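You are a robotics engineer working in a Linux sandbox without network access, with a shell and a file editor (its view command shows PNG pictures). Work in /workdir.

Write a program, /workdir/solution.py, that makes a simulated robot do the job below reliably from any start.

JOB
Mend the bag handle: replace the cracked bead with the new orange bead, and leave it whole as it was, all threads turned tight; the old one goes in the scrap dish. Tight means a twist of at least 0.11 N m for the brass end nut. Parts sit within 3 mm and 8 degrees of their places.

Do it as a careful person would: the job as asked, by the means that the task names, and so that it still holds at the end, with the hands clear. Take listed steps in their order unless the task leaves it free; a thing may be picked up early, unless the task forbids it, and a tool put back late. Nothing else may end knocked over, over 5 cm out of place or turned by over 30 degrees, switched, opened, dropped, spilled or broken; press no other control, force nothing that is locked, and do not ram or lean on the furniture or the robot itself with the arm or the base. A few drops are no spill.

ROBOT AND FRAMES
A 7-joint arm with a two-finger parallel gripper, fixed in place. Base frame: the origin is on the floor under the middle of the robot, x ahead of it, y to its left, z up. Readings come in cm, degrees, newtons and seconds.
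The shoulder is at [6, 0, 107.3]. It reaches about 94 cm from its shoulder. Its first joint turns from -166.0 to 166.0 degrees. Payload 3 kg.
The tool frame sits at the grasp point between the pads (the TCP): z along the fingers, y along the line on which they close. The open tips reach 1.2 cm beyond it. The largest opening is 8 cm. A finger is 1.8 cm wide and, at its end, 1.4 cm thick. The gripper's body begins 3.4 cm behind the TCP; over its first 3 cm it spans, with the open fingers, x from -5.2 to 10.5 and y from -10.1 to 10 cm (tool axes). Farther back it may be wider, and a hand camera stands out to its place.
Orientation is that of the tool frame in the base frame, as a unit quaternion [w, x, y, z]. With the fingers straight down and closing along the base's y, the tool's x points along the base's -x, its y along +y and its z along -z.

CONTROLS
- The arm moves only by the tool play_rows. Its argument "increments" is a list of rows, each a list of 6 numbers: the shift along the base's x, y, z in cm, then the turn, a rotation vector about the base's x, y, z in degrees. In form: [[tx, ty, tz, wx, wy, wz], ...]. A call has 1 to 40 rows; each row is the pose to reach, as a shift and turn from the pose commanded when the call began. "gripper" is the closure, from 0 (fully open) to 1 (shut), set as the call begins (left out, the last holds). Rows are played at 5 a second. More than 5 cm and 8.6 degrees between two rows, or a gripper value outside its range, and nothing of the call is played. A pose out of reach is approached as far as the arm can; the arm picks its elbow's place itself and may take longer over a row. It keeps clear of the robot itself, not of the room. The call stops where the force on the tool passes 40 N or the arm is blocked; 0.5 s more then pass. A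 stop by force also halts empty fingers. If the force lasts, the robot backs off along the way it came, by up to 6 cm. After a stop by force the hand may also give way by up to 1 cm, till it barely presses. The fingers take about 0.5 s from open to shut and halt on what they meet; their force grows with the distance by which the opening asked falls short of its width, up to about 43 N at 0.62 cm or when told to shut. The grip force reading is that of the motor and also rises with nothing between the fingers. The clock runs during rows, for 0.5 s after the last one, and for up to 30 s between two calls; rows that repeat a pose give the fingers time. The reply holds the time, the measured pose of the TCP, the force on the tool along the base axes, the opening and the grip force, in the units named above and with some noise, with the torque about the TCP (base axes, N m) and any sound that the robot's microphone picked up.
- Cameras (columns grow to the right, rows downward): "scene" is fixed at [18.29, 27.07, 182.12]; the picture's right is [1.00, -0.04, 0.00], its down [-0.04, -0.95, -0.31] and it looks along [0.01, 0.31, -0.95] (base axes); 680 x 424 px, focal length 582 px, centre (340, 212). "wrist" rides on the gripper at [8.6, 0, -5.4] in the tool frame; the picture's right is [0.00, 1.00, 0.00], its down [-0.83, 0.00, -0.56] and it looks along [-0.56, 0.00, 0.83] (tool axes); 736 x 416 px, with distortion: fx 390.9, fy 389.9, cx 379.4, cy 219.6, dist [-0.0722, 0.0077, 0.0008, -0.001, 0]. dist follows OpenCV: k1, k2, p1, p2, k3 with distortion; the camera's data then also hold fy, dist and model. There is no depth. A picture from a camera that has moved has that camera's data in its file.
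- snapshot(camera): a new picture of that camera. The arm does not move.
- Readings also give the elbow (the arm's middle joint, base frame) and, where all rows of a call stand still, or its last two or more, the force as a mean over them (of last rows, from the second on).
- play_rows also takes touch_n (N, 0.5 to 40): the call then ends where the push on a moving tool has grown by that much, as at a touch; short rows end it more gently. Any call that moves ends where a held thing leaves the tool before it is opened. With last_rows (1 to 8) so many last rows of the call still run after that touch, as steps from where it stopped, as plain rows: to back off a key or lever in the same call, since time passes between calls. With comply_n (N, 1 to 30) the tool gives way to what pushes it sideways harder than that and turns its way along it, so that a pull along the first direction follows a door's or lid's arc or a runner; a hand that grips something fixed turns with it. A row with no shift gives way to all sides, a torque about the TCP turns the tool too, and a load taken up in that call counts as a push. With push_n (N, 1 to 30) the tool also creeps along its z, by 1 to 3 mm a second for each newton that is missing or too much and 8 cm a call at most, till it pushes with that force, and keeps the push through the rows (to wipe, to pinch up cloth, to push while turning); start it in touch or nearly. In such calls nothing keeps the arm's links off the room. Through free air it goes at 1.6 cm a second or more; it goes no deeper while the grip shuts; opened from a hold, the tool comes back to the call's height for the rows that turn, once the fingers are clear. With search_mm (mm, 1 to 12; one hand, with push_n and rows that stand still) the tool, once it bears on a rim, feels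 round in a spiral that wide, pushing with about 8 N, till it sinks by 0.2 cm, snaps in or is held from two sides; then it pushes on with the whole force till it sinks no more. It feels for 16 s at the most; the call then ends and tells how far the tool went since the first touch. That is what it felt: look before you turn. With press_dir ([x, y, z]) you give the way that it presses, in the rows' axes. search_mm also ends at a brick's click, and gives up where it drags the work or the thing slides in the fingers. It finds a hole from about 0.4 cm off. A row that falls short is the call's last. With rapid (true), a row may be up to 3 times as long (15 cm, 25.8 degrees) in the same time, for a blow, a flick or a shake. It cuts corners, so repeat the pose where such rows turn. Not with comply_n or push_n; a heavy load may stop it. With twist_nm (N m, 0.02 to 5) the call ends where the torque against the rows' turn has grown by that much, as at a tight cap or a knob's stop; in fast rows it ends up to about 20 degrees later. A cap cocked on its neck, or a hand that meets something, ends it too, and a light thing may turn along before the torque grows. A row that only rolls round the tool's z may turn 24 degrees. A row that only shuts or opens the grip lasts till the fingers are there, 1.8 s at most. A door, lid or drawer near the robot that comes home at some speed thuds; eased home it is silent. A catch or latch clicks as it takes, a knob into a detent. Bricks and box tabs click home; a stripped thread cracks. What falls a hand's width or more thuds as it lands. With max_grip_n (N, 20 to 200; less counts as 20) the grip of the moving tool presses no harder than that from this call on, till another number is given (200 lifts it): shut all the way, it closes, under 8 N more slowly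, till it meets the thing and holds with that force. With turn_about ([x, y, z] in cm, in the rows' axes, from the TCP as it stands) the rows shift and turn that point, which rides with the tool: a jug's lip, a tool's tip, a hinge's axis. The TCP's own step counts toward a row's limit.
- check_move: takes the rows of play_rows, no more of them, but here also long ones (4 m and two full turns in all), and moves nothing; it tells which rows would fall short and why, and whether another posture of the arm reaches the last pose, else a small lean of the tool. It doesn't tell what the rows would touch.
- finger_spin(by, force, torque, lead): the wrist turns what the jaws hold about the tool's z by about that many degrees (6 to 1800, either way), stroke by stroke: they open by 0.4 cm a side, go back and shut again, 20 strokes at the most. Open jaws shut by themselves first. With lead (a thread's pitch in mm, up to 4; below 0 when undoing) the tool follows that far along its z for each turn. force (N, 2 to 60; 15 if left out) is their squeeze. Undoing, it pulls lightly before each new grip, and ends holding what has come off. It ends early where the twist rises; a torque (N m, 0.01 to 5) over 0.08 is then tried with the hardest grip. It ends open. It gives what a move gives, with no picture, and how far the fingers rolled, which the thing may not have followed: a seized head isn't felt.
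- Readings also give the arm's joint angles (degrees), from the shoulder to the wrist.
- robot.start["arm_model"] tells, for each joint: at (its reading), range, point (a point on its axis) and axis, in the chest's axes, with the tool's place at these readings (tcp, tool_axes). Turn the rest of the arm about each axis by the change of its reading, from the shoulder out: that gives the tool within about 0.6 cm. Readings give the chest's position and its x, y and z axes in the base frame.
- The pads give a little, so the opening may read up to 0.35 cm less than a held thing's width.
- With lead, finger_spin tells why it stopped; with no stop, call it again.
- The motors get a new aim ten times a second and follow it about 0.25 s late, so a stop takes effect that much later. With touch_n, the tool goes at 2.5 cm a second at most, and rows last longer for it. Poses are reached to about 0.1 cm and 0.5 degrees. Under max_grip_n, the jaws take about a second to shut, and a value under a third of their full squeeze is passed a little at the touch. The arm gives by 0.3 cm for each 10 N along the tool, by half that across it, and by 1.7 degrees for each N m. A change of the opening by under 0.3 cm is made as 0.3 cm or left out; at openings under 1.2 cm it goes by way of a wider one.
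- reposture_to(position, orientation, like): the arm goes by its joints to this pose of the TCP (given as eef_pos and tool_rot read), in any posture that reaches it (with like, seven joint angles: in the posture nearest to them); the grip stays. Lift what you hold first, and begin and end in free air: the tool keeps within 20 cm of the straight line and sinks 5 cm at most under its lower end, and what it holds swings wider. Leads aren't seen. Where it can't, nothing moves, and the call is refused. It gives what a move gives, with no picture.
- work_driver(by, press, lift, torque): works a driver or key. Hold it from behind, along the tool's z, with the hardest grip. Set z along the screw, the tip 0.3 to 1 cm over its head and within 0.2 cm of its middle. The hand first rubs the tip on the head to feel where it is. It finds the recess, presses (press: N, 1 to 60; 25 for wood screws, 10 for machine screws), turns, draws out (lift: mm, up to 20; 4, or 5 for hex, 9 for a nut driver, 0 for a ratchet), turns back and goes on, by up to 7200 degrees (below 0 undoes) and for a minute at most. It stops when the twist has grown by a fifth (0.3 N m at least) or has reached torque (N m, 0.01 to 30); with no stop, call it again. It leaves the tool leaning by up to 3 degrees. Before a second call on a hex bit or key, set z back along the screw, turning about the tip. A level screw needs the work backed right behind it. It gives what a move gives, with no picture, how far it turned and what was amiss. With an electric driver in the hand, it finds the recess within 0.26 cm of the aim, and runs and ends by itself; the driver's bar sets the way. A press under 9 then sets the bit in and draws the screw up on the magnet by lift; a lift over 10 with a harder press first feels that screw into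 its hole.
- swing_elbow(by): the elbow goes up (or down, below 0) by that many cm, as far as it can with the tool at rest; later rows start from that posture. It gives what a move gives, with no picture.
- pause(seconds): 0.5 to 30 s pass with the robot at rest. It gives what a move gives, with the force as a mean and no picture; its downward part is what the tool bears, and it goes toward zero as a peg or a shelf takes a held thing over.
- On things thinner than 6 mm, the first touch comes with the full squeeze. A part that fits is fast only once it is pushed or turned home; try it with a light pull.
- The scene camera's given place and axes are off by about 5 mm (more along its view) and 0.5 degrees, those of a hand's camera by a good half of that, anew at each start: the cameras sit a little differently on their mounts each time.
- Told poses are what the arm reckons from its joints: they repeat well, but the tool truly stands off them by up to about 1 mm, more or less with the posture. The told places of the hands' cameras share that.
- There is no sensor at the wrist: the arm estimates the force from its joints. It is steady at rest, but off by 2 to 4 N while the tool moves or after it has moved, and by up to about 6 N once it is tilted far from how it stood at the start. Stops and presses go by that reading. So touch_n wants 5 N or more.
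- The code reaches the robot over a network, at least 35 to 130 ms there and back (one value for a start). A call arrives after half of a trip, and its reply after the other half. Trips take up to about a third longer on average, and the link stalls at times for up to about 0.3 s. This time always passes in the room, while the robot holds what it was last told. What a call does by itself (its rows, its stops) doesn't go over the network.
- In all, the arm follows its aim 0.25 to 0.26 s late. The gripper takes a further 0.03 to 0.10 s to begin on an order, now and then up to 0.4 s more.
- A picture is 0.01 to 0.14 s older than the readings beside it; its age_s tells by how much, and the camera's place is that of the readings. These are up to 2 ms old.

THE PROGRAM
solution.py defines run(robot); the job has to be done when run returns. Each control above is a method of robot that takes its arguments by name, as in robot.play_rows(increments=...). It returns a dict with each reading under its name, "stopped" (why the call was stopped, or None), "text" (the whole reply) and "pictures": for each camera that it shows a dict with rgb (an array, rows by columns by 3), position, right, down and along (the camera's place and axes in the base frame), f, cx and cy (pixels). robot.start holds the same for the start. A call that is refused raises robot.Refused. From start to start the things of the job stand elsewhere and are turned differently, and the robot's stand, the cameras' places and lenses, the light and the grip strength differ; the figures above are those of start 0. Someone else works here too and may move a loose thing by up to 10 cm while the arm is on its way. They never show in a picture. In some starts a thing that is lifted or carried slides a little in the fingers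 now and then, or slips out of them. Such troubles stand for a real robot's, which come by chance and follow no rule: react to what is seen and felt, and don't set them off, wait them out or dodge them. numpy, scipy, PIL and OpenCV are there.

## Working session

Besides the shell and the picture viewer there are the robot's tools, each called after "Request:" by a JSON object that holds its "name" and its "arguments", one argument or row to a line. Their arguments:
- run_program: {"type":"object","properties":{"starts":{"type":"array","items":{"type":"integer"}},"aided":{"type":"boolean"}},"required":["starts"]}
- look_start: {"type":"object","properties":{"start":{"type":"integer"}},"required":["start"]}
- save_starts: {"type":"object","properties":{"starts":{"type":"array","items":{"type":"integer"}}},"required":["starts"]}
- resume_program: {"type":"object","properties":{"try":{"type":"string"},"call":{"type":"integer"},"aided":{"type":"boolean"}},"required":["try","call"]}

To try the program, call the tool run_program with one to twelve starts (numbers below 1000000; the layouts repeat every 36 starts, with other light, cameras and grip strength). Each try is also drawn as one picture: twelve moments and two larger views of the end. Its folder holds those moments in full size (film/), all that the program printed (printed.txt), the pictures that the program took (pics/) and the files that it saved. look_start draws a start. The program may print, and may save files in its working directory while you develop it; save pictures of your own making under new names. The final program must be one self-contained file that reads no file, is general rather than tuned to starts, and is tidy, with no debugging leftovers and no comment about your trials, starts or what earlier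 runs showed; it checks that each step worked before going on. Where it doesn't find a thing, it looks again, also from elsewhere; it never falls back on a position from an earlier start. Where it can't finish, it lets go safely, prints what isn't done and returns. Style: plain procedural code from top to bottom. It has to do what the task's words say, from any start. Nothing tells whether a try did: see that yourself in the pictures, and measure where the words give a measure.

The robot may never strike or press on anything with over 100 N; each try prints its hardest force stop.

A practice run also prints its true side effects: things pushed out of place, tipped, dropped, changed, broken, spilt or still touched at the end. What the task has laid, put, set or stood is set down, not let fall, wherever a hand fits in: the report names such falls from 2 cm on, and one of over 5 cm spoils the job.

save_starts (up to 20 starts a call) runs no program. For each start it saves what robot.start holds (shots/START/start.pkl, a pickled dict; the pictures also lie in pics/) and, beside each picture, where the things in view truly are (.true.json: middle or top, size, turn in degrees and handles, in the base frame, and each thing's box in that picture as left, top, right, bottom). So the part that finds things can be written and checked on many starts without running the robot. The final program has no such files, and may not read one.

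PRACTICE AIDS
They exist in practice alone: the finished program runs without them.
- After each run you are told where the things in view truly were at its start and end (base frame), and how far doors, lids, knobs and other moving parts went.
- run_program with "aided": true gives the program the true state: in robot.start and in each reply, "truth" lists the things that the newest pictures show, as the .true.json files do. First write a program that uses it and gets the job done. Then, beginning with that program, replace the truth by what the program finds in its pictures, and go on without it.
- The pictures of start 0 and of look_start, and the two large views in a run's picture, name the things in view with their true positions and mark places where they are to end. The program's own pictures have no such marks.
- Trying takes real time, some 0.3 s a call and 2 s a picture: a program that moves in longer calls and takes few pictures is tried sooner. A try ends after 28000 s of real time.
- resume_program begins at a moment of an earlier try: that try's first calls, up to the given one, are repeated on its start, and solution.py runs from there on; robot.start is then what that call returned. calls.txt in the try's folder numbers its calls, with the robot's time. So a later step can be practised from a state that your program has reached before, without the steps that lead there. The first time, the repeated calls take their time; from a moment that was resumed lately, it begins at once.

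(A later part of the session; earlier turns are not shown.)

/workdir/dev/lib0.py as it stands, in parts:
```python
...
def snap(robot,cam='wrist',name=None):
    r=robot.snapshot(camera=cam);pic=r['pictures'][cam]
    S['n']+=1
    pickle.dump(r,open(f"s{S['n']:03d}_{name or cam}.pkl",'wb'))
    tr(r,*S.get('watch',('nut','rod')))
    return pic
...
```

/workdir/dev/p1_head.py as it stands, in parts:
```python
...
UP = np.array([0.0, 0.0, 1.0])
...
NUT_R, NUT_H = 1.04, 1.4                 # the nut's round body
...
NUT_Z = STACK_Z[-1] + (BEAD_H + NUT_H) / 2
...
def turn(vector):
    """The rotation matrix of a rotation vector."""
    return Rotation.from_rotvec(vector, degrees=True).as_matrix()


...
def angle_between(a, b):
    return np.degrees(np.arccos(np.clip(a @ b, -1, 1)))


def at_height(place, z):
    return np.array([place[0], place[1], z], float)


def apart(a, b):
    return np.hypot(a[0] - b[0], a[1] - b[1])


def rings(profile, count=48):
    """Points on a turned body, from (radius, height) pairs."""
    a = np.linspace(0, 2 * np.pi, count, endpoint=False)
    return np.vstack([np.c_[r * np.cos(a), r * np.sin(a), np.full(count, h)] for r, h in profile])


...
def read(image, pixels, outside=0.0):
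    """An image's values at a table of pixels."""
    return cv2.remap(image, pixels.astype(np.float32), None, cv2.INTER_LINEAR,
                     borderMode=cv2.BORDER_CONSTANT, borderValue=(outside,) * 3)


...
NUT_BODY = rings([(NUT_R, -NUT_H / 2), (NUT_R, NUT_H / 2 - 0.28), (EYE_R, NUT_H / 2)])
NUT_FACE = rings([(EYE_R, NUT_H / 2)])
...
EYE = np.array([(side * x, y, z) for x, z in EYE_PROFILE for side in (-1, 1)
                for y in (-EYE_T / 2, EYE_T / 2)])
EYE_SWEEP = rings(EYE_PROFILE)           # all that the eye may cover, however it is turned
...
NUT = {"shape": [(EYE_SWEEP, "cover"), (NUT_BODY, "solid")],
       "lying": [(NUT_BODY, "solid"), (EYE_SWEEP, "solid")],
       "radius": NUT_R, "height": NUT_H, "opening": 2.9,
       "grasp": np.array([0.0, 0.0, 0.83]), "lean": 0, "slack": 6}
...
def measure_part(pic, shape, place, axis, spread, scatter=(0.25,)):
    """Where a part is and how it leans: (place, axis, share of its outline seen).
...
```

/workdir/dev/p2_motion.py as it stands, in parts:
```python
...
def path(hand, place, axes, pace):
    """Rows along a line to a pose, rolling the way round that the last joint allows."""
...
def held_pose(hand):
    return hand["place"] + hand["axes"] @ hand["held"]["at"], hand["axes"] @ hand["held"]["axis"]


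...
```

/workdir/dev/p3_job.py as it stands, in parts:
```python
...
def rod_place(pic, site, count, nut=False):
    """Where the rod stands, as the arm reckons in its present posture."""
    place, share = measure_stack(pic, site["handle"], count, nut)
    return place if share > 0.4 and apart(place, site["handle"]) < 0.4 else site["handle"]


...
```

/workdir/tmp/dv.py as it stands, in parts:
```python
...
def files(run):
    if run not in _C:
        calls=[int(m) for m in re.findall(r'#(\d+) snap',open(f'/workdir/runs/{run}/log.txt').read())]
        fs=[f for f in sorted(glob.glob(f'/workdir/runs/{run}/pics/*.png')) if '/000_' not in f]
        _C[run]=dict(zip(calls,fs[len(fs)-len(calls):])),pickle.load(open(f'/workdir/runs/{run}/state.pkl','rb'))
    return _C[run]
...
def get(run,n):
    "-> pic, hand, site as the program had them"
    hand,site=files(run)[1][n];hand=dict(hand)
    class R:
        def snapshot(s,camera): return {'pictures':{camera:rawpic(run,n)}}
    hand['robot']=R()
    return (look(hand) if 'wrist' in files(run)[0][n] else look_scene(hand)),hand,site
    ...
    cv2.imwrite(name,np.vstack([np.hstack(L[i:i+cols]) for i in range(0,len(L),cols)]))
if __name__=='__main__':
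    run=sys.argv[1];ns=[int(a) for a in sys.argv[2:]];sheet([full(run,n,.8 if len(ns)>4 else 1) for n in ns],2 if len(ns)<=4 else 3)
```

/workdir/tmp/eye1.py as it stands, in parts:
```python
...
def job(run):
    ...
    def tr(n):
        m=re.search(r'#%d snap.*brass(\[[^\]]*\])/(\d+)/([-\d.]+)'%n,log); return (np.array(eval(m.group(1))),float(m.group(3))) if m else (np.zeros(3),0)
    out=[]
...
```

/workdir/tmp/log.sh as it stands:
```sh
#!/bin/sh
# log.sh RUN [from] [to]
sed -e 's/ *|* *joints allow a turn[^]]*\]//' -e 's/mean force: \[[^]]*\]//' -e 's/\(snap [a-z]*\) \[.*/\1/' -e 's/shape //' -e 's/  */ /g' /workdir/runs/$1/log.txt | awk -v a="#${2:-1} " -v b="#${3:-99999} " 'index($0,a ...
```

View /workdir/tmp/c.png

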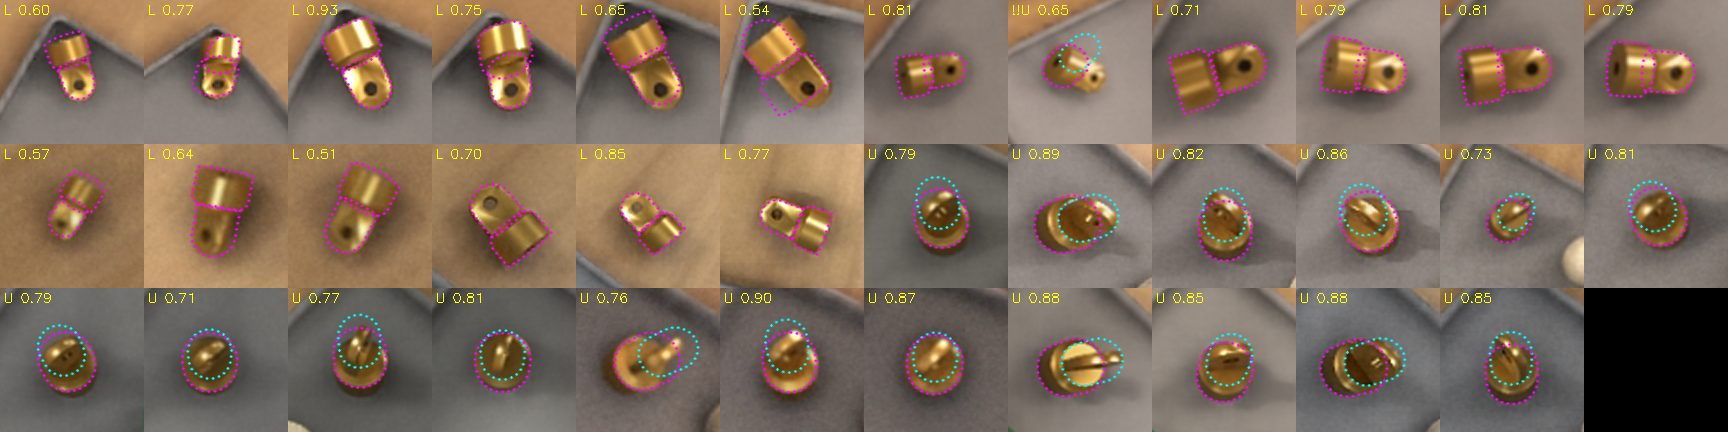

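```bash
cd /workdir && cat > tmp/nut2.py <<'E'
import sys,os; sys.path.insert(0,'/workdir/tmp')
from dv import *
from multiprocessing import Pool
SH=rings([(NUT_R,NUT_H/2-.28)])
V={'A':[(EYE_SWEEP,'cover'),(NUT_BODY,'solid')],'B':[(EYE_SWEEP,'cover'),(SH,'rim'),(NUT_BODY,'solid')],'C':[(NUT_FACE,'rim'),(EYE_SWEEP,'cover'),(SH,'rim'),(NUT_BODY,'solid')],'D':[(NUT_FACE,'rim'),(EYE_SWEEP,'cover'),(NUT_BODY,'solid')]}
def job(run):
    cv2.setNumThreads(1)
    log=open(f'/workdir/runs/{run}/log.txt').read()
    F=files(run)[0]; ns=[n for n in sorted(F) if 'wrist' in F[n]]
    def tr(n):
        m=re.search(r'#%d snap.*brass(\[[^\]]*\])/(\d+)/([-\d.]+)'%n,log); return (np.array(eval(m.group(1))),float(m.group(3))) if m else (np.zeros(3),0)
    held=[n for n in ns if (files(run)[1][n][0]['held'] or {}).get('name')=='nut']
    i=ns.index(held[-1]); n2,n1=ns[i-1],ns[i-2]; out={}
    def full(pic,p,n,spread):
        sh=[(EYE@turn(UP*tr(n)[1]).T,'solid'),(NUT_FACE,'rim'),(NUT_BODY,'solid')]
        return measure_part(pic,sh,p,UP,spread,(.1,.2))[0]
    for k,sh in V.items():
        NUT['shape']=sh; o=[]
        for n in (n1,n2):
            pic,h,site=get(run,n); p0=at_height(site['loose']['nut'],75.2); p,_,s=measure_part(pic,sh,p0,UP,(1,.02,.1),(.3,.6)); o+=[10*apart(p,full(pic,p0,n,(1,.02,.1))),s]
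        pic,h,site=get(run,held[-1]); p0,a0=held_pose(h); p,a,s=measure_part(pic,sh,p0,a0,(.2,.2,3)); f=full(pic,p0,held[-1],(.2,.2,1));o+=[10*apart(p,f),10*(p-f)[2],angle_between(a,UP),s]
        n=[n for n in ns if n>held[-1]][0]; pic,h,site=get(run,n); g=at_height(rod_place(pic,site,5,True),NUT_Z+.25)
        b=max((measure_part(pic,sh,g+dz*UP,UP,(.03,.4,1),()) for dz in (-.25,0,.25)),key=lambda p:p[2]); o+=[10*(b[0][2]-NUT_Z),b[2]]
        out[k]=o
    return out
if __name__=='__main__':
    runs=[os.path.basename(r) for a in sys.argv[1:] for r in sorted(glob.glob('/workdir/runs/'+a))]
    with Pool(2) as P: R=P.map(job,runs)
    print('over err,s | hover err,s | held xy, z, tilt, s | on rod dz, s')
    for k in V:
        A=np.array([r[k] for r in R]); print(k,'mean',A.mean(0).round(2));print('   max',A.max(0).round(2));print('   min',A.min(0).round(2))
E
python3 tmp/nut2.py '027*' 025_start29
```

```text
multiprocessing.pool.RemoteTraceback: 
"""
Traceback (most recent call last):
  File "/workdir/tmp/nut2.py", line 20, in job
    pic,h,site=get(run,n); p0=at_height(site['loose']['nut'],75.2); p,_,s=measure_part(pic,sh,p0,UP,(1,.02,.1),(.3,.6)); o+=[10*apart(p,full(pic,p0,n,(1,.02,.1))),s]
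                                        ~~~~~~~~~~~~~^^^^^^^
KeyError: 'nut'
"""

The above exception was the direct cause of the following exception:

Traceback (most recent call last):
  File "/workdir/tmp/nut2.py", line 28, in <module>
    with Pool(2) as P: R=P.map(job,runs)
                         ~~~~~^^^^^^^^^^
KeyError: 'nut'
```

```bash
cd /workdir && sed -i "s/p0=at_height(site\['loose'\]\['nut'\],75.2)/p0=at_height(files(run)[1][n2][1]['loose']['nut'],75.2)/" tmp/nut2.py && python3 tmp/nut2.py '027*' 025_start29
```

```text
over err,s | hover err,s | held xy, z, tilt, s | on rod dz, s
A mean [ 0.86  0.8   0.07  0.8   0.39 -0.39  0.72  0.88  0.67  0.93]
   max [1.86 0.87 0.18 0.89 0.84 0.02 1.03 0.92 1.14 0.96]
   min [ 0.04  0.71  0.03  0.57  0.05 -0.88  0.27  0.81  0.31  0.89]
B mean [ 0.19  0.77  0.18  0.84  0.5  -0.47  0.6   0.81  0.6   0.88]
   max [ 0.98  0.84  0.3   0.89  0.8  -0.12  1.02  0.9   1.05  0.93]
   min [ 0.02  0.63  0.12  0.64  0.12 -0.8   0.29  0.61  0.28  0.74]
C mean [0.19 0.61 0.12 0.74 0.74 0.58 1.21 0.66 0.7  0.77]
   max [0.97 0.69 0.17 0.83 1.79 1.81 2.59 0.82 1.14 0.82]
   min [ 0.04  0.55  0.08  0.64  0.03 -0.48  0.39  0.56  0.35  0.66]
D mean [0.71 0.56 0.03 0.69 0.28 0.01 0.76 0.65 0.71 0.77]
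   max [1.87 0.63 0.05 0.8  0.71 0.45 1.56 0.81 1.17 0.82]
   min [ 0.05  0.52  0.02  0.62  0.05 -0.77  0.27  0.58  0.35  0.73]
```

Request:
{"name": "run_program", "arguments": {
  "starts": [13,15,20,21,27,29,31,34],
  "aided": true
}}

```text
start 13: the program ran to its end; ended at 679 s after 201 calls; force stops 0; side effects: none; picture: runs/028_start13/film.png
truly, at the start (base frame, cm): cream bead middle [45.5, 60.0, 78.3], turned 0.0 degrees; green bead middle [45.5, 60.0, 80.5], turned 0.0 degrees; orange bead middle [13.0, 53.5, 75.6], turned 0.0 degrees; green bead middle [45.5, 60.0, 84.9], turned 0.0 degrees; cream bead middle [45.5, 60.0, 87.1], turned 0.0 degrees; handle rod middle [45.5, 60.0, 81.7], turned 0.0 degrees; brass end nut middle [45.5, 60.0, 89.8], turned 0.0 degrees; cracked bead middle [45.5, 60.0, 82.7], turned 0.0 degrees; scrap dish top [12.5, 67.5, 74.5], turned 0.0 degrees; bead tray middle [17.5, 52.5, 74.5], turned 0.0 degrees
truly, at the end (base frame, cm): cream bead middle [45.5, 60.0, 78.3], turned 1.0 degrees; green bead middle [45.5, 60.0, 80.5], turned 1.0 degrees; orange bead middle [45.5, 60.0, 82.7], turned -13.0 degrees; green bead middle [45.5, 60.0, 84.9], turned 26.0 degrees; cream bead middle [45.5, 60.0, 87.1], turned -4.0 degrees; handle rod middle [45.5, 60.0, 81.7], turned 0.0 degrees; brass end nut middle [45.5, 60.0, 89.8], turned -177.0 degrees; cracked bead middle [12.2, 67.5, 75.6], turned 26.0 degrees; scrap dish top [12.5, 67.6, 74.5], turned 0.0 degrees; scrap dish middle [12.5, 67.6, 75.3], turned 0.0 degrees; bead tray middle [17.5, 52.5, 74.5], turned 0.0 degrees; bag handle leaflet middle [11.9, 88.4, 87.3], turned 9.0 degrees
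The handle is mended, its nut is tight and the cracked bead is in the scrap dish.

start 15: the program ran to its end; ended at 832 s after 283 calls; force stops 0; side effects: none; picture: runs/028_start15/film.png
truly, at the start (base frame, cm): cream bead middle [45.5, 60.0, 78.3], turned 0.0 degrees; green bead middle [45.5, 60.0, 80.5], turned 0.0 degrees; orange bead middle [13.0, 53.5, 75.6], turned 0.0 degrees; green bead middle [45.5, 60.0, 84.9], turned 0.0 degrees; cream bead middle [45.5, 60.0, 87.1], turned 0.0 degrees; handle rod middle [45.5, 60.0, 81.7], turned 0.0 degrees; brass end nut middle [45.5, 60.0, 89.8], turned 0.0 degrees; cracked bead middle [45.5, 60.0, 82.7], turned 0.0 degrees; scrap dish top [36.2, 48.7, 74.5], turned 63.0 degrees; bead tray middle [17.5, 52.5, 74.5], turned 0.0 degrees
truly, at the end (base frame, cm): cream bead middle [45.5, 60.0, 78.3], turned 0.0 degrees; green bead middle [45.5, 60.0, 80.5], turned 0.0 degrees; orange bead middle [45.5, 60.0, 82.7], turned -17.0 degrees; green bead middle [45.5, 60.0, 84.9], turned -46.0 degrees; cream bead middle [45.5, 60.0, 87.1], turned 16.0 degrees; handle rod middle [45.5, 60.0, 81.7], turned 0.0 degrees; brass end nut middle [45.5, 60.0, 89.8], turned -4.0 degrees; cracked bead middle [35.2, 47.2, 75.6], turned -46.0 degrees; scrap dish top [35.3, 47.2, 74.5], turned 74.0 degrees; scrap dish middle [35.3, 47.2, 75.3], turned 74.0 degrees; bead tray middle [17.5, 52.5, 74.5], turned 0.0 degrees
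#38 Setback in taking the nut off: the part slipped out of the fingers.
#151 Setback in threading the green bead: the green part needs a new grip.
#173 Setback in threading the green bead: the green part needs a new grip.
#196 Setback in threading the green bead: the green part needs a new grip.
The handle is mended, its nut is tight and the cracked bead is in the scrap dish.

start 20: the program ran to its end; ended at 582 s after 223 calls; force stops 0; side effects: handle end is still touched; picture: runs/028_start20/film.png
truly, at the start (base frame, cm): cream bead middle [40.5, 55.0, 78.3], turned 0.0 degrees; green bead middle [40.5, 55.0, 80.5], turned 0.0 degrees; orange bead middle [8.0, 48.5, 75.6], turned 0.0 degrees; green bead middle [40.5, 55.0, 84.9], turned 0.0 degrees; cream bead middle [40.5, 55.0, 87.1], turned 0.0 degrees; handle rod middle [40.5, 55.0, 81.7], turned 0.0 degrees; brass end nut middle [40.5, 55.0, 89.8], turned 0.0 degrees; cracked bead middle [40.5, 55.0, 82.7], turned 0.0 degrees; scrap dish top [7.5, 62.5, 74.5], turned 0.0 degrees
truly, at the end (base frame, cm): cream bead middle [40.5, 55.0, 78.3], turned 0.0 degrees; green bead middle [40.5, 55.0, 80.5], turned 0.0 degrees; handle rod middle [40.5, 55.0, 81.7], turned 0.0 degrees; brass end nut middle [13.8, 48.5, 98.8], turned 106.0 degrees; cracked bead middle [6.9, 61.7, 75.6], turned 42.0 degrees; scrap dish top [7.5, 62.5, 74.5], turned 0.0 degrees; bead tray middle [12.9, 47.4, 74.5], turned -1.0 degrees; scrap dish middle [7.5, 62.5, 75.3], turned 0.0 degrees; bag handle leaflet middle [6.9, 87.5, 87.3], turned -13.0 degrees
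#179 Setback in screwing the nut tight: the part slipped out of the fingers.
#194 Setback in screwing the nut tight: the nut part needs a new grip.
#214 Setback in screwing the nut tight: the nut part needs a new grip.
#215 Setback in screwing the nut tight: the arm fell short of a pose.
#216 Setback in screwing the nut tight: the arm fell short of a pose.
#217 Setback in screwing the nut tight: the arm fell short of a pose.
#218 Setback in screwing the nut tight: the arm fell short of a pose.
#219 Setback in clearing up: the arm fell short of a pose.
#220 Setback in clearing up: the arm fell short of a pose.
Setback in clearing up: the arm fell short of a pose.
Setback in clearing up: the arm fell short of a pose.
Not done: screwing the nut tight, checking the scrap dish.

start 21: the program ran to its end; ended at 361 s after 127 calls; force stops 0; side effects: none; picture: runs/028_start21/film.png
truly, at the start (base frame, cm): cream bead middle [35.5, 65.0, 78.3], turned 0.0 degrees; green bead middle [35.5, 65.0, 80.5], turned 0.0 degrees; orange bead middle [3.0, 58.5, 75.6], turned 0.0 degrees; green bead middle [35.5, 65.0, 84.9], turned 0.0 degrees; cream bead middle [35.5, 65.0, 87.1], turned 0.0 degrees; handle rod middle [35.5, 65.0, 81.7], turned 0.0 degrees; brass end nut middle [35.5, 65.0, 89.8], turned 0.0 degrees; cracked bead middle [35.5, 65.0, 82.7], turned 0.0 degrees; scrap dish top [21.4, 72.0, 74.5], turned -169.0 degrees; bead tray middle [7.5, 57.5, 74.5], turned 0.0 degrees
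truly, at the end (base frame, cm): cream bead middle [29.7, 67.9, 75.2], turned -42.0 degrees; green bead middle [31.3, 69.6, 75.2], turned -42.0 degrees; orange bead middle [3.0, 58.5, 75.6], turned 0.0 degrees; green bead middle [34.7, 73.4, 75.2], turned -42.0 degrees; cream bead middle [12.3, 55.2, 75.6], turned 32.0 degrees; handle rod middle [32.0, 70.4, 75.1], turned -42.0 degrees; brass end nut middle [12.2, 59.9, 76.1], turned 137.0 degrees; cracked bead middle [32.9, 71.4, 75.2], turned 138.0 degrees; scrap dish top [21.4, 72.0, 74.5], turned -169.0 degrees; scrap dish middle [21.4, 72.0, 75.3], turned -169.0 degrees; repair slip middle [44.5, 88.0, 74.0], turned 7.0 degrees; bead tray middle [7.5, 57.5, 74.5], turned 0.0 degrees; clutch bag middle [41.4, 100.6, 81.6], turned -12.0 degrees
#72 Setback in taking the green bead off: the part slipped out of the fingers.
#80 Setback in taking the green bead off: the fingers missed the green part.
#89 Setback in taking the green bead off: the fingers missed the green part.
#98 Setback in taking the green bead off: the fingers missed the green part.
#107 Setback in taking the green bead off: the fingers missed the green part.
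#116 Setback in taking the green bead off: the fingers missed the green part.
#125 Setback in taking the green bead off: the fingers missed the green part.
Not done: taking the green bead off, scrapping the cracked bead, threading the orange bead, threading the green bead, threading the cream bead, screwing the nut tight, checking the scrap dish.

start 27: the program ran to its end; ended at 679 s after 206 calls; force stops 0; side effects: none; picture: runs/028_start27/film.png
truly, at the start (base frame, cm): cream bead middle [50.5, 60.0, 78.3], turned 0.0 degrees; green bead middle [50.5, 60.0, 80.5], turned 0.0 degrees; orange bead middle [18.0, 53.5, 75.6], turned 0.0 degrees; green bead middle [50.5, 60.0, 84.9], turned 0.0 degrees; cream bead middle [50.5, 60.0, 87.1], turned 0.0 degrees; handle rod middle [50.5, 60.0, 81.7], turned 0.0 degrees; brass end nut middle [50.5, 60.0, 89.8], turned 0.0 degrees; cracked bead middle [50.5, 60.0, 82.7], turned 0.0 degrees; scrap dish top [40.0, 66.3, 74.5], turned -87.0 degrees
truly, at the end (base frame, cm): cream bead middle [50.5, 60.0, 78.3], turned 0.0 degrees; green bead middle [50.5, 60.0, 80.5], turned 0.0 degrees; orange bead middle [50.5, 60.0, 82.7], turned -21.0 degrees; green bead middle [50.5, 60.0, 84.9], turned 24.0 degrees; cream bead middle [50.5, 60.0, 87.1], turned 2.0 degrees; handle rod middle [50.5, 60.0, 81.7], turned 0.0 degrees; brass end nut middle [50.5, 60.0, 89.8], turned -175.0 degrees; cracked bead middle [39.9, 66.3, 75.6], turned 10.0 degrees; scrap dish top [40.0, 66.3, 74.5], turned -87.0 degrees; scrap dish middle [40.0, 66.3, 75.3], turned -87.0 degrees; bead tray middle [22.5, 52.5, 74.5], turned 0.0 degrees; bag handle leaflet middle [10.8, 89.7, 87.3], turned -4.0 degrees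; repair slip middle [59.5, 83.0, 74.0], turned 7.0 degrees; clutch bag middle [56.4, 95.6, 81.6], turned -12.0 degrees
The handle is mended, its nut is tight and the cracked bead is in the scrap dish.

start 29: the program ran to its end; ended at 718 s after 223 calls; force stops 0; side effects: none; picture: runs/028_start29/film.png
truly, at the start (base frame, cm): cream bead middle [45.5, 70.0, 78.3], turned 0.0 degrees; green bead middle [45.5, 70.0, 80.5], turned 0.0 degrees; orange bead middle [13.0, 63.5, 75.6], turned 0.0 degrees; green bead middle [45.5, 70.0, 84.9], turned 0.0 degrees; cream bead middle [45.5, 70.0, 87.1], turned 0.0 degrees; handle rod middle [45.5, 70.0, 81.7], turned 0.0 degrees; brass end nut middle [45.5, 70.0, 89.8], turned 0.0 degrees; cracked bead middle [45.5, 70.0, 82.7], turned 0.0 degrees; scrap dish top [34.7, 73.3, 74.5], turned 85.0 degrees; bead tray middle [17.5, 62.5, 74.5], turned 0.0 degrees
truly, at the end (base frame, cm): cream bead middle [45.5, 70.0, 78.3], turned 0.0 degrees; green bead middle [45.5, 70.0, 80.5], turned 0.0 degrees; orange bead middle [45.5, 70.0, 82.7], turned -11.0 degrees; green bead middle [45.5, 70.0, 84.9], turned -2.0 degrees; cream bead middle [45.5, 70.0, 87.1], turned 14.0 degrees; handle rod middle [45.5, 70.0, 81.7], turned 0.0 degrees; brass end nut middle [45.5, 70.0, 89.8], turned 2.0 degrees; cracked bead middle [34.2, 72.8, 75.6], turned 22.0 degrees; scrap dish top [34.7, 73.3, 74.5], turned 85.0 degrees; scrap dish middle [34.7, 73.3, 75.3], turned 85.0 degrees; bead tray middle [17.5, 62.5, 74.5], turned 0.0 degrees; bag handle leaflet middle [15.4, 94.1, 87.3], turned -8.0 degrees; repair slip middle [54.5, 93.0, 74.0], turned 7.0 degrees
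The handle is mended, its nut is tight and the cracked bead is in the scrap dish.

start 31: the program ran to its end; ended at 681 s after 206 calls; force stops 0; side effects: none; picture: runs/028_start31/film.png
truly, at the start (base frame, cm): cream bead middle [50.5, 60.0, 78.3], turned 0.0 degrees; green bead middle [50.5, 60.0, 80.5], turned 0.0 degrees; orange bead middle [18.0, 53.5, 75.6], turned 0.0 degrees; green bead middle [50.5, 60.0, 84.9], turned 0.0 degrees; cream bead middle [50.5, 60.0, 87.1], turned 0.0 degrees; handle rod middle [50.5, 60.0, 81.7], turned 0.0 degrees; brass end nut middle [50.5, 60.0, 89.8], turned 0.0 degrees; cracked bead middle [50.5, 60.0, 82.7], turned 0.0 degrees; bead tray middle [22.5, 52.5, 74.5], turned 0.0 degrees; scrap dish middle [17.5, 67.5, 75.3], turned 0.0 degrees
truly, at the end (base frame, cm): cream bead middle [50.5, 60.0, 78.3], turned 1.0 degrees; green bead middle [50.5, 60.0, 80.5], turned 0.0 degrees; orange bead middle [50.5, 60.0, 82.7], turned -21.0 degrees; green bead middle [50.5, 60.0, 84.9], turned 1.0 degrees; cream bead middle [50.5, 60.0, 87.1], turned 24.0 degrees; brass end nut middle [50.5, 60.0, 89.8], turned 5.0 degrees; cracked bead middle [17.1, 66.5, 75.6], turned 46.0 degrees; scrap dish top [17.5, 67.6, 74.5], turned 0.0 degrees; scrap dish middle [17.5, 67.6, 75.3], turned 0.0 degrees; bead tray middle [22.5, 52.5, 74.5], turned 0.0 degrees; bag handle leaflet middle [8.7, 92.5, 87.3], turned 1.0 degrees
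The handle is mended, its nut is tight and the cracked bead is in the scrap dish.

start 34: the program ran to its end; ended at 672 s after 203 calls; force stops 0; side effects: none; picture: runs/028_start34/film.png
truly, at the start (base frame, cm): cream bead middle [45.5, 60.0, 78.3], turned 0.0 degrees; green bead middle [45.5, 60.0, 80.5], turned 0.0 degrees; orange bead middle [13.0, 53.5, 75.6], turned 0.0 degrees; green bead middle [45.5, 60.0, 84.9], turned 0.0 degrees; cream bead middle [45.5, 60.0, 87.1], turned 0.0 degrees; brass end nut middle [45.5, 60.0, 89.8], turned 0.0 degrees; cracked bead middle [45.5, 60.0, 82.7], turned 0.0 degrees; scrap dish top [35.3, 55.0, 74.5], turned -16.0 degrees
truly, at the end (base frame, cm): cream bead middle [45.5, 60.0, 78.3], turned 0.0 degrees; green bead middle [45.5, 60.0, 80.5], turned 0.0 degrees; orange bead middle [45.5, 60.0, 82.7], turned -18.0 degrees; green bead middle [45.5, 60.0, 84.9], turned -1.0 degrees; cream bead middle [45.5, 60.0, 87.1], turned -1.0 degrees; handle rod middle [45.5, 60.0, 81.7], turned 0.0 degrees; brass end nut middle [45.5, 60.0, 89.8], turned -175.0 degrees; cracked bead middle [35.1, 54.8, 75.6], turned 21.0 degrees; scrap dish top [35.3, 55.0, 74.5], turned -16.0 degrees; scrap dish middle [35.3, 55.0, 75.3], turned -16.0 degrees; bead tray middle [17.5, 52.5, 74.5], turned 0.0 degrees; bag handle leaflet middle [15.7, 87.7, 87.3], turned -4.0 degrees
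The handle is mended, its nut is tight and the cracked bead is in the scrap dish.
```

```bash
cd /workdir; W=200 tmp/log.sh 028_start21 48 76
```

```text
 #48 play_r 10 t252 [32.23 64.04 92.56] F [-4.2 -1.3 1.8] gap 2.87 q [ 86 30 -15 107 -62 34 -71] 
 #49 snap wrist orang[3.0,58.5,75.6]/0/0.0 green[35.5,65.0,84.9]/0/1.0 cream[35.5,65.0,87.1]/0/1.0 crack[35.5,65.0,82.7]/0/0.0
 = measure_part [35.46 64.99 89.1 ] [0. 0. 1.] [0.10, 0.03, 2] -> [[35.45 64.96 89.1 ], [-0.03 -0.01 1. ], 0.43]
 = measure_stack [35.46 64.99 74.02] 5 False -> [[35.4 64.99 74.02], 0.58]
 = tone_at arr(48, 3) -> [-0.15 -0.18 0.27]
 = bead_on_rod -> [35.4 64.99 87.1 ]
 > pull_off cream [35.4 64.99 87.1 ] 
 #50 play_r 2 {'gripper': 0.5} t253 [32.24 64.04 92.57] F [-4.1 -1.2 1.7] gap 3.99 q [ 86 30 -15 107 -62 34 -71] 
 #51 play_r 4 t255 [35.25 64.92 92.66] F [-3.8 0.2 3.2] gap 3.99 q [ 82 32 -14 103 -60 33 -75] 
 #52 play_r 4 t256 [35.16 64.95 89.25] F [-2.8 -2.9 0.7] gap 3.99 q [ 84 36 -17 103 -62 30 -71] 
 #53 play_r 4 t258 [35.16 64.92 87.73] F [-0.9 1.2 1.4] gap 3.99 q [ 85 38 -17 102 -63 30 -69] 
 #54 play_r 3 {'gripper': 1.0, 'max_grip_n': 25} t259 [35.15 64.91 87.74] F [-0.7 0.5 1.4] gap 2.34 q [ 85 38 -17 102 -63 30 -69] 
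 = grip cream [35.4 64.99 87.1 ] -> None
 held [-0.27 -0.01 0.64] axis lean 45.1 side 0.0
 #55 play_r 8 t261 [35.16 64.9 92.6 ] F [-1.4 0.2 1.1] gap 2.34 q [ 84 32 -16 104 -60 33 -74] 
 > park 
 > find_box tray 
 #56 play_r 14 t264 [ 0.93 52.46 94.59] F [-3.6 -1.8 1.2] gap 2.34 q [103 5 0 137 -73 42 -56] 
 #57 snap wrist orang[3.0,58.5,75.6]/0/0.0 green[35.5,65.0,84.9]/0/1.0 cream[1.2,52.7,94.0]/0/22.0 brass[12.2,59.9,76.1]/0/137.0 crack[35.5,65.0,82.7]/0/0.0
 = spot_box tray [ 7.32 57.55 74. ] 30 -> [[ 7.32 57.55 74. ], 0, 0.80]
 = spot_box dish [ 7.32 57.55 74. ] 30 -> [[20.32 72.75 74. ], 100, 0.33]
 = find_box -> {}
 > sight_held 
 = measure_part [ 1.13 52.63 93.95] [0. 0. 1.] [0.30, 0.30, 8] -> [[ 1.15 52.73 94.17], [-0. -0. 1.], 0.76]
 held [-0.06 -0.07 0.54] axis lean 45.0 side 0.1
 = spot_parts orange [ 2.87 58.59 75.6 ] 2 -> [[ 2.87 58.59 75.5 ]]
 = tone_at arr(48, 3) -> [ 0.65 0.74 -1.67]
 = tone_at arr(48, 3) -> [ 0.26 0.72 -0.09]
 = resting_pose orange [ 2.87 58.59 75.5 ] -> [[ 2.9 58.56 75.6 ], [-0. -0. 1.], 0.81]
 = spot_parts nut [12.34 59.96 75.32] 2 -> [[12.14 59.76 75.5 ]]
 = resting_pose nut [12.14 59.76 75.5 ] -> [[12.15 59.87 75.2 ], [-0. 0. 1.], 0.76]
 > set_down [[12.32 55.15 74. ], [ 7.32 59.95 74. ]] 
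 #58 check every row is in reach
 = roomiest -> [[12.15 54.85 76.02], R(48,45.0)]
 #59 play_r 5 t268 [12.18 54.87 92.51] F [-2. -0.9 1.3] gap 2.34 q [ 98 9 -14 136 -97 23 -54] 
 #60 play_r 15 {'touch_n': 12} t274 [12.17 54.87 78.84] F [-2.6 -0.3 2.1] gap 2.34 q [ 96 30 -11 127 -119 25 -26] 
 #61 play_r 6 {'touch_n': 8} t276 [12.09 54.85 76.2 ] F [-3.8 -1.3 7.4] gap 2.34 q [ 95 34 -9 125 -121 27 -22] 
 #62 play_r 2 {'gripper': 0.575} t278 [12.08 54.85 76.2 ] F [-3. -1.3 0.3] gap 3.43 q [ 95 34 -9 125 -121 27 -22] 
 #63 play_r 6 t279 [12.19 54.79 80.26] F [-5.1 -0.5 0.9] gap 3.43 q [ 96 27 -10 128 -117 25 -28] 
#64 play_r 8 t282 [12.24 54.83 92.56] F [-1.4 1.1 0.5] gap 3.43 q [ 95 9 -11 136 -97 23 -54] 
> remove_bead green 3 
 > bead_on_rod 3 
 #65 play_r 9 t284 [32.17 63.98 92.55] F [-3.3 -0.4 -0.3] gap 3.43 q [ 85 30 -14 107 -63 35 -71] 
 #66 snap wrist orang[3.0,58.5,75.6]/0/0.0 green[35.5,65.0,84.9]/0/1.0 cream[12.3,55.2,75.6]/0/32.0 crack[35.5,65.0,82.7]/0/0.0
 = measure_part [35.46 64.99 89.1 ] [0. 0. 1.] [0.10, 0.03, 2] -> [[35.16 64.84 89.09], [-0.02 -0.02 1. ], 0.35]
 = measure_stack [35.46 64.99 74.02] 4 False -> [[35.47 64.99 74.02], 0.73]
 = tone_at arr(48, 3) -> [-0.63 -0. -0.55]
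 = bead_on_rod -> [35.47 64.99 84.9 ]
 > pull_off green [35.47 64.99 84.9 ] 
 #67 play_r 2 {'gripper': 0.5} t285 [32.14 64. 92.57] F [-3.8 -0.3 -0.2] gap 4.03 q [ 85 29 -14 107 -63 35 -71] 
 #68 play_r 4 t287 [35.33 64.95 92.61] F [-2.3 1.9 2.3] gap 4.03 q [ 82 32 -14 103 -61 33 -74] 
 #69 play_r 5 t288 [35.25 64.95 87.03] F [-3.3 -1. 3.2] gap 4.03 q [ 84 39 -17 102 -64 30 -68] 
 #70 play_r 4 t290 [35.19 64.96 85.62] F [-4. 0.7 1.7] gap 4.03 q [ 84 40 -17 101 -64 29 -68] 
 #71 play_r 3 {'gripper': 1.0, 'max_grip_n': 25} t291 [35.2 64.93 85.62] F [-3.6 0.2 1.8] gap 2.34 q [ 84 40 -17 101 -64 29 -68] 
 = grip green [35.47 64.99 84.9 ] -> None
 held [-0.31 0.02 0.71] axis lean 44.5 side -0.1
 #72 play_r 11 t294 [35.29 64.92 92.55] F [-4.1 0.9 0.5] gap 0.43 q [ 82 32 -14 103 -60 33 -75] heard: pop
 SETBACK pull_off the part slipped out of the fingers
 SETBACK remove_bead the part slipped out of the fingers
> remove_bead green 3 
 > bead_on_rod 3 
 #73 play_r 3 t295 [32.16 64.14 92.63] F [-2. -1.1 0.1] gap 0.43 q [ 85 30 -14 107 -62 35 -71] 
 #74 snap wrist cream[32.4,64.2,83.1]/0/0.0 green[32.4,64.2,85.3]/0/0.0 orang[3.0,58.5,75.6]/0/0.0 green[32.5,64.3,89.7]/0/-9.0 cream[12.3,55.2,75.6]/0/32.0 crack[32.4,64.2,87.5]/0/0.0
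 = measure_part [35.46 64.99 89.1 ] [0. 0. 1.] [0.10, 0.03, 2] -> [[35.69 64.81 89.11], [-0.01 -0.03 1. ], 0.17]
 = measure_stack [35.46 64.99 74.02] 4 False -> [[35.61 64.88 74.02], 0.26]
 = tone_at arr(48, 3) -> [-0.44 -0.24 -0.28]
 = bead_on_rod -> [35.46 64.99 84.9 ]
 > pull_off green [35.46 64.99 84.9 ] 
 #75 play_r 2 {'gripper': 0.5} t296 [32.15 64.09 92.61] F [-1.4 -1.2 2. ] gap 4.03 q [ 85 30 -14 107 -62 35 -71] 
 #76 play_r 4 t298 [35.28 64.92 92.53] F [-2.8 -0.3 2. ] gap 4.03 q [ 82 32 -14 103 -61 33 -74] 
```

View /workdir/runs/028_start21/film.png

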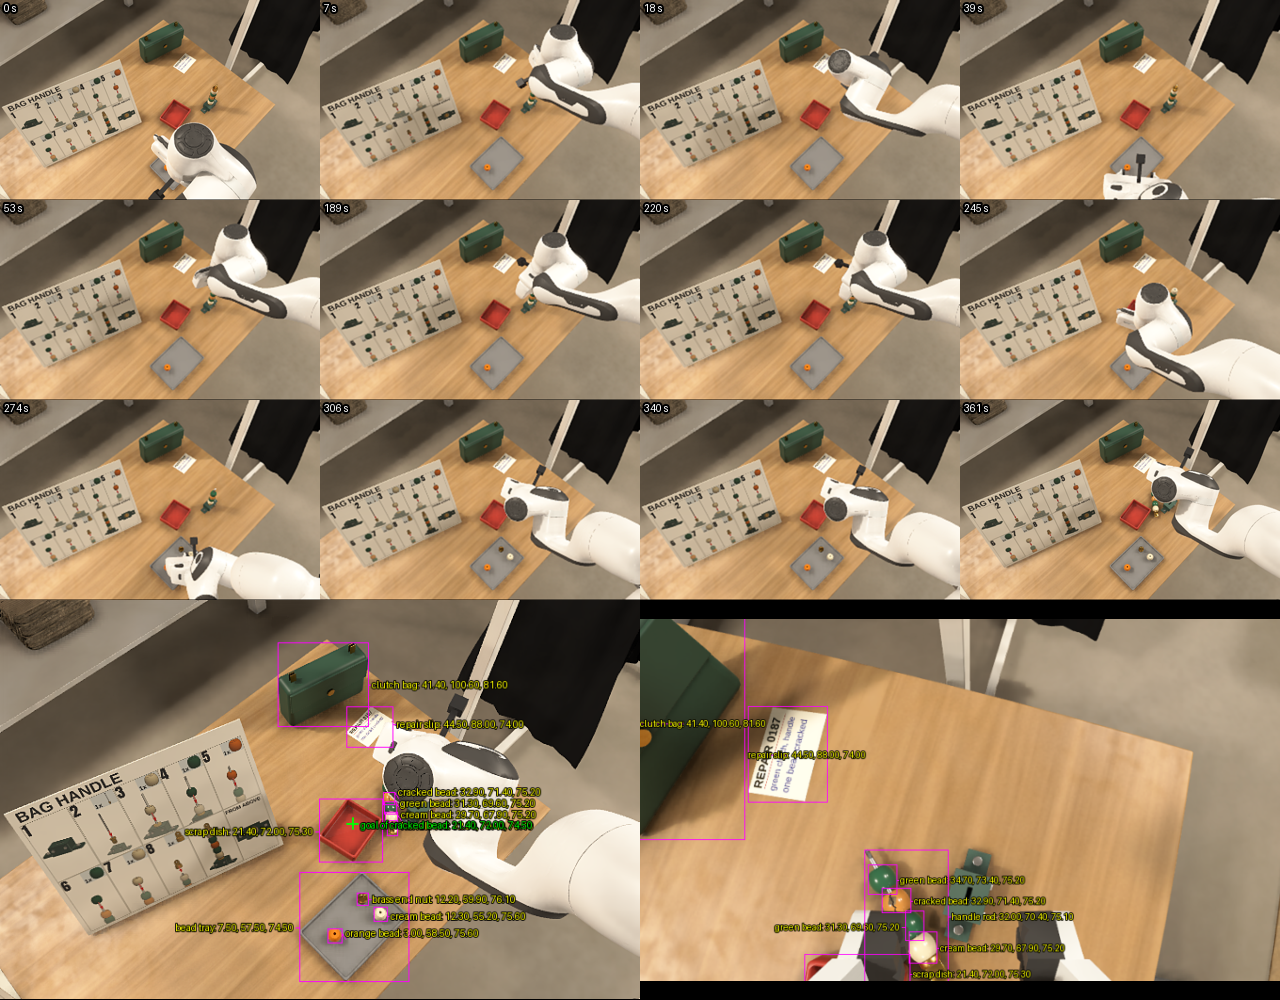

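```bash
cd /workdir; W=230 tmp/log.sh 028_start20 172 218 | sed -e 's/orang\[[^ ]* //' -e 's/green\[[^ ]* //' -e 's/cream\[[^ ]* //' -e 's/crack\[[^ ]*//' | grep -v "spot_box\|tone_at\|every row"
```

```text
 #172 play_r 18 t484 [15.34 48.64 93.16] F [-1.7 -1.6 1.5] gap 2.9 q [ 44 11 37 127 -12 58 -7] 
 #173 play_r 9 t486 [17.46 49.76 92.71] F [-0.7 -1.2 0. ] gap 2.9 q [ 44 7 33 135 -6 39 34] 
 #174 play_r 14 {'touch_n': 12} t492 [17.53 49.84 80.47] F [-1.4 -1.5 0.8] gap 2.9 q [ 51 25 23 134 -23 25 46] 
 #175 snap wrist brass[17.5,49.9,76.1]/0/159.0 
 = measure_part [17.53 49.78 75.2 ] [ 0. -0. 1.] [1, 0.02, 0.10] [0.30, 0.60] -> [[17.57 49.83 75.2 ], [0. 0. 1.], 0.78]
 = spot_parts nut [17.57 49.83 75.2 ] 1.80 -> [[17.77 50.03 75.5 ]]
 = see_again nut [17.53 49.78 75.2 ] [ 0. -0. 1.] -> [[17.57 49.83 75.2 ], [0. 0. 1.]]
 #176 play_r 3 t494 [17.57 49.82 78.86] F [-2.2 -1.8 1.1] gap 2.9 q [ 53 27 21 133 -25 24 48] 
 #177 play_r 6 {'touch_n': 9} t496 [17.57 49.77 75.97] F [-1.9 -0.7 1.3] gap 2.9 q [ 55 32 18 132 -28 20 50] 
 #178 play_r 3 {'gripper': 1.0, 'max_grip_n': 25} t498 [17.57 49.76 75.98] F [-2. -0.4 1.4] gap 1.91 q [ 55 32 18 132 -28 20 50] 
 = grip nut [17.57 49.83 75.2 ] [0. 0. 1.] -> None
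 held [-0.05 0.04 0.78] axis lean -0.1 side 0.3
 #179 play_r 10 t499 [17.58 49.83 83.54] F [ 0.9 -1.5 0.7] gap 0.0 q [ 48 20 26 135 -19 28 43] STOP stopped in row 5: the held thing left the tool 
 SETBACK pick_up the part slipped out of the fingers
 SETBACK add_nut the part slipped out of the fingers
#180 play_r 6 t501 [17.57 49.77 92.63] F [-0.6 -1.5 -0.7] gap 0.0 q [ 44 7 33 134 -6 39 34] 
> add_nut 
 > park 
 > nut_on_rod 
 #181 play_r 9 t503 [39.48 53.29 93.59] F [-1.3 -0.4 0. ] gap 0.0 q [ 35 25 25 108 -14 50 9] 
 #182 snap wrist brass[19.9,50.1,75.7]/81/114.0 
 = measure_stack [40.52 54.92 74.01] 5 True -> [[40.55 54.96 74.01], 0.91]
 > pick_up nut 
 #183 play_r 2 {'gripper': 0.6375} t505 [39.47 53.22 93.62] F [-1.1 -1.8 1.4] gap 2.9 q [ 35 25 25 108 -14 50 9] 
 > find_part nut 
 #184 play_r 18 t509 [18.46 48.11 94.27] F [-1. -1.1 0.3] gap 2.9 q [ 44 8 42 132 -46 58 -49] 
 #185 play_r 8 t511 [10.22 46.17 94.6 ] F [-1.3 -1.2 0.6] gap 2.9 q [ 47 -6 46 149 -70 39 -54] 
 #186 snap wrist brass[19.9,50.1,75.7]/81/114.0 
 = spot_parts nut [17.58 49.83 74. ] 2 -> []
 = spot_parts nut [17.58 49.83 74. ] 20 -> [[19.58 50.03 75.5 ], [ 6.98 61.83 75.5 ]]
 = resting_pose nut [19.58 50.03 75.5 ] -> [[20.59 49.61 75.54], [-0.98 0.08 -0.19], 0.63]
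 = find_part -> [[-0.98 0.08 -0.19], {}]
 = roomiest -> [[20. 49.65 76.13], R(-5,45.0)]
 #188 play_r 5 t514 [20.06 49.63 92.6 ] F [-0.2 0. 2.2] gap 2.9 q [ 46 15 42 130 -65 64 -44] 
 #189 play_r 13 {'touch_n': 12} t520 [20.03 49.66 80.67] F [-1.3 0.1 1.5] gap 2.9 q [ 52 33 35 126 -80 65 -30] 
 #190 snap wrist brass[19.9,50.1,75.7]/81/114.0 
 = measure_part [20.59 49.61 75.54] [-0.98 0.08 -0.19] [1, 0.02, 8] [0.30, 0.60] -> [[20.37 50.14 75.54], [-0.98 0.08 -0.19], 0.41]
 = spot_parts nut [20.37 50.14 75.54] 1.80 -> [[19.17 50.14 75.5 ]]
 = see_again nut [20.59 49.61 75.54] [-0.98 0.08 -0.19] -> [[20.37 50.14 75.54], [-0.98 0.08 -0.19]]
 #191 play_r 3 t522 [19.76 50.2 78.88] F [-1.4 -1.3 1.3] gap 2.9 q [ 53 36 34 124 -81 66 -29] 
 #192 play_r 6 {'touch_n': 9} t524 [19.78 50.23 76.19] F [-0.5 -0.1 2.3] gap 2.9 q [ 54 40 32 122 -84 65 -26] 
 #193 play_r 3 {'gripper': 1.0, 'max_grip_n': 25} t525 [19.77 50.22 76.2 ] F [-0.5 -0.2 2.3] gap 1.89 q [ 54 40 32 122 -84 65 -26] 
 = grip nut [20.37 50.14 75.54] [-0.98 0.08 -0.19] -> None
 held [-0.04 0.03 0.89] axis lean -56.2 side 0.2
 #194 play_r 10 t528 [19.76 50.17 92.6 ] F [-2.1 -1.6 0.2] gap 1.89 q [ 47 15 41 129 -65 64 -44] 
 = pick_up -> [[{}, {}], [20.37 50.14 75.54]]
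 SETBACK add_nut the nut part needs a new grip
> add_nut 
 > park 
 > find_box tray 
 #195 play_r 7 t530 [ 5.66 43.12 94.59] F [-0.6 -1. 0. ] gap 1.89 q [ 52 -14 47 155 -66 35 -55] 
 #196 snap wrist brass[5.8,43.3,94.1]/81/144.0 
 = find_box -> {}
 > sight_held 
 = measure_part [ 6.19 43.41 93.93] [-0.83 -0.52 -0.2 ] [0.20, 0.20, 3] -> [[ 6.11 43.14 93.97], [-0.82 -0.53 -0.2 ], 0.52]
 held [-0.16 0.22 0.71] axis lean -56.5 side 0.6
 > set_down [[17.58 49.83 74. ], [17.58 45.03 74. ]] 
 = roomiest -> [[18.06 49.69 76.21], R(-43,25.0)]
 #198 play_r 20 t535 [18.07 49.67 92.56] F [-1.5 -0.9 -1.7] gap 1.89 q [ 42 5 31 140 41 31 -99] 
 #199 play_r 15 {'touch_n': 12} t541 [18.03 49.69 79.03] F [-1.2 -1. -1. ] gap 1.89 q [ 43 29 32 136 44 12 -109] 
 #200 play_r 6 {'touch_n': 8} t543 [18.09 49.73 76.28] F [-1.9 -0.5 5. ] gap 1.89 q [ 42 34 33 135 44 8 -112] 
 #201 play_r 2 {'gripper': 0.6375} t545 [18.09 49.72 76.29] F [-2. -1.5 -1. ] gap 2.9 q [ 42 34 33 135 44 8 -112] 
 #202 play_r 6 t547 [18.06 49.69 80.43] F [-1.1 -0.9 -1.3] gap 2.9 q [ 42 26 32 137 42 13 -107] 
 > pick_up nut 
 #203 play_r 2 {'gripper': 0.6375} t548 [18.06 49.69 80.42] F [-1. -0.8 -1.3] gap 2.9 q [ 42 26 32 137 42 13 -107] 
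 > find_part nut 
 #204 play_r 8 t550 [18. 49.66 92.62] F [-0.4 -0.1 -0.4] gap 2.9 q [ 40 5 33 140 40 31 -98] 
 #205 play_r 19 t555 [10.37 46.19 94.61] F [-1.3 0. 1.1] gap 2.9 q [ 53 -6 40 149 -72 39 -53] 
 #206 snap wrist brass[15.4,52.1,76.1]/0/127.0 
 = spot_parts nut [17.61 49.88 74. ] 2 -> []
 = spot_parts nut [17.61 49.88 74. ] 20 -> [[15.41 51.88 75.5 ], [ 6.81 61.88 75.5 ]]
 = resting_pose nut [15.41 51.88 75.5 ] -> [[15.55 52.13 75.2 ], [-0. 0. 1.], 0.76]
 = find_part -> [[-0. 0. 1.], {}]
 = roomiest -> [[15.48 51.86 75.98], R(75,20.0)]
 #208 play_r 11 t559 [15.43 51.87 92.66] F [-1.6 -1.5 -1.2] gap 2.9 q [ 36 7 41 144 -24 12 -156] 
 #209 play_r 14 {'touch_n': 12} t565 [15.54 51.79 80.45] F [-0.6 -0.6 -0.7] gap 2.9 q [ 68 26 2 134 -70 -1 -115] 
 #210 snap wrist brass[15.4,52.1,76.1]/0/127.0 
 = measure_part [15.55 52.13 75.2 ] [-0. 0. 1.] [1, 0.02, 0.10] [0.30, 0.60] -> [[15.51 51.97 75.2 ], [-0. 0. 1.], 0.68]
 = spot_parts nut [15.51 51.97 75.2 ] 1.80 -> [[15.51 51.77 75.5 ]]
 = see_again nut [15.55 52.13 75.2 ] [-0. 0. 1.] -> [[15.51 51.97 75.2 ], [-0. 0. 1.]]
 #211 play_r 3 t566 [15.44 51.69 78.84] F [0. 1. 0.8] gap 2.9 q [ 72 29 -3 132 -75 -3 -109] 
 #212 play_r 6 {'touch_n': 9} t568 [15.43 51.81 76.08] F [-1.6 0.7 3.1] gap 2.9 q [ 82 36 -13 124 -98 -9 -82] 
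 #213 play_r 3 {'gripper': 1.0, 'max_grip_n': 25} t570 [15.44 51.68 76.02] F [-0.3 -0.9 4.9] gap 2.02 q [ 82 36 -13 123 -100 -8 -80] 
 = grip nut [15.51 51.97 75.2 ] [-0. 0. 1.] -> None
 held [ 0. -0.01 0.87] axis lean 20.2 side 0.0
 #214 play_r 10 t573 [15.44 51.78 92.53] F [-1.7 -1.3 -0.7] gap 2.02 q [ 116 27 -46 112 -144 -33 -27] 
 = pick_up -> [[{}, {}], [15.51 51.97 75.2 ]]
 SETBACK add_nut the nut part needs a new grip
> add_nut 
 > park 
 > find_box tray 
 #215 play_r 10 t574 [11.82 48.6 93.31] F [-1.6 0.1 -1. ] gap 2.0 q [ 148 25 -69 125 -150 -21 1] out of reach, approached as far as the arm can: row 4 (row 4: the arm would meet the robot's body; short by 1.0 cm and 4.0 degrees)
 SETBACK find_box the arm fell short of a pose
 SETBACK park the arm fell short of a pose
 SETBACK add_nut the arm fell short of a pose
> add_nut 
 > park 
 > find_box tray 
 #216 play_r 7 t575 [11.84 48.6 93.29] F [-1.5 0. -2.1] gap 2.02 q [ 147 25 -69 125 -150 -21 1] out of reach, approached as far as the arm can: row 1 (row 1: the arm would meet the robot's body; short by 1.4 cm and 5.0 degrees)
 SETBACK find_box the arm fell short of a pose
 SETBACK park the arm fell short of a pose
 SETBACK add_nut the arm fell short of a pose
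> add_nut 
 > park 
 > find_box tray 
 #217 play_r 7 t576 [11.84 48.6 93.29] F [-1.6 0. -2.1] gap 2.02 q [ 147 25 -69 125 -150 -21 1] out of reach, approached as far as the arm can: row 1 (row 1: the arm would meet the robot's body; short by 1.4 cm and 5.0 degrees)
 SETBACK find_box the arm fell short of a pose
 SETBACK park the arm fell short of a pose
 SETBACK add_nut the arm fell short of a pose
> add_nut 
 > park 
 > find_box tray 
 #218 play_r 7 t576 [11.84 48.6 93.29] F [-1.7 0. -2.2] gap 2.02 q [ 147 25 -69 125 -150 -21 1] out of reach, approached as far as the arm can: row 1 (row 1: the arm would meet the robot's body; short by 1.4 cm and 5.0 degrees)
```

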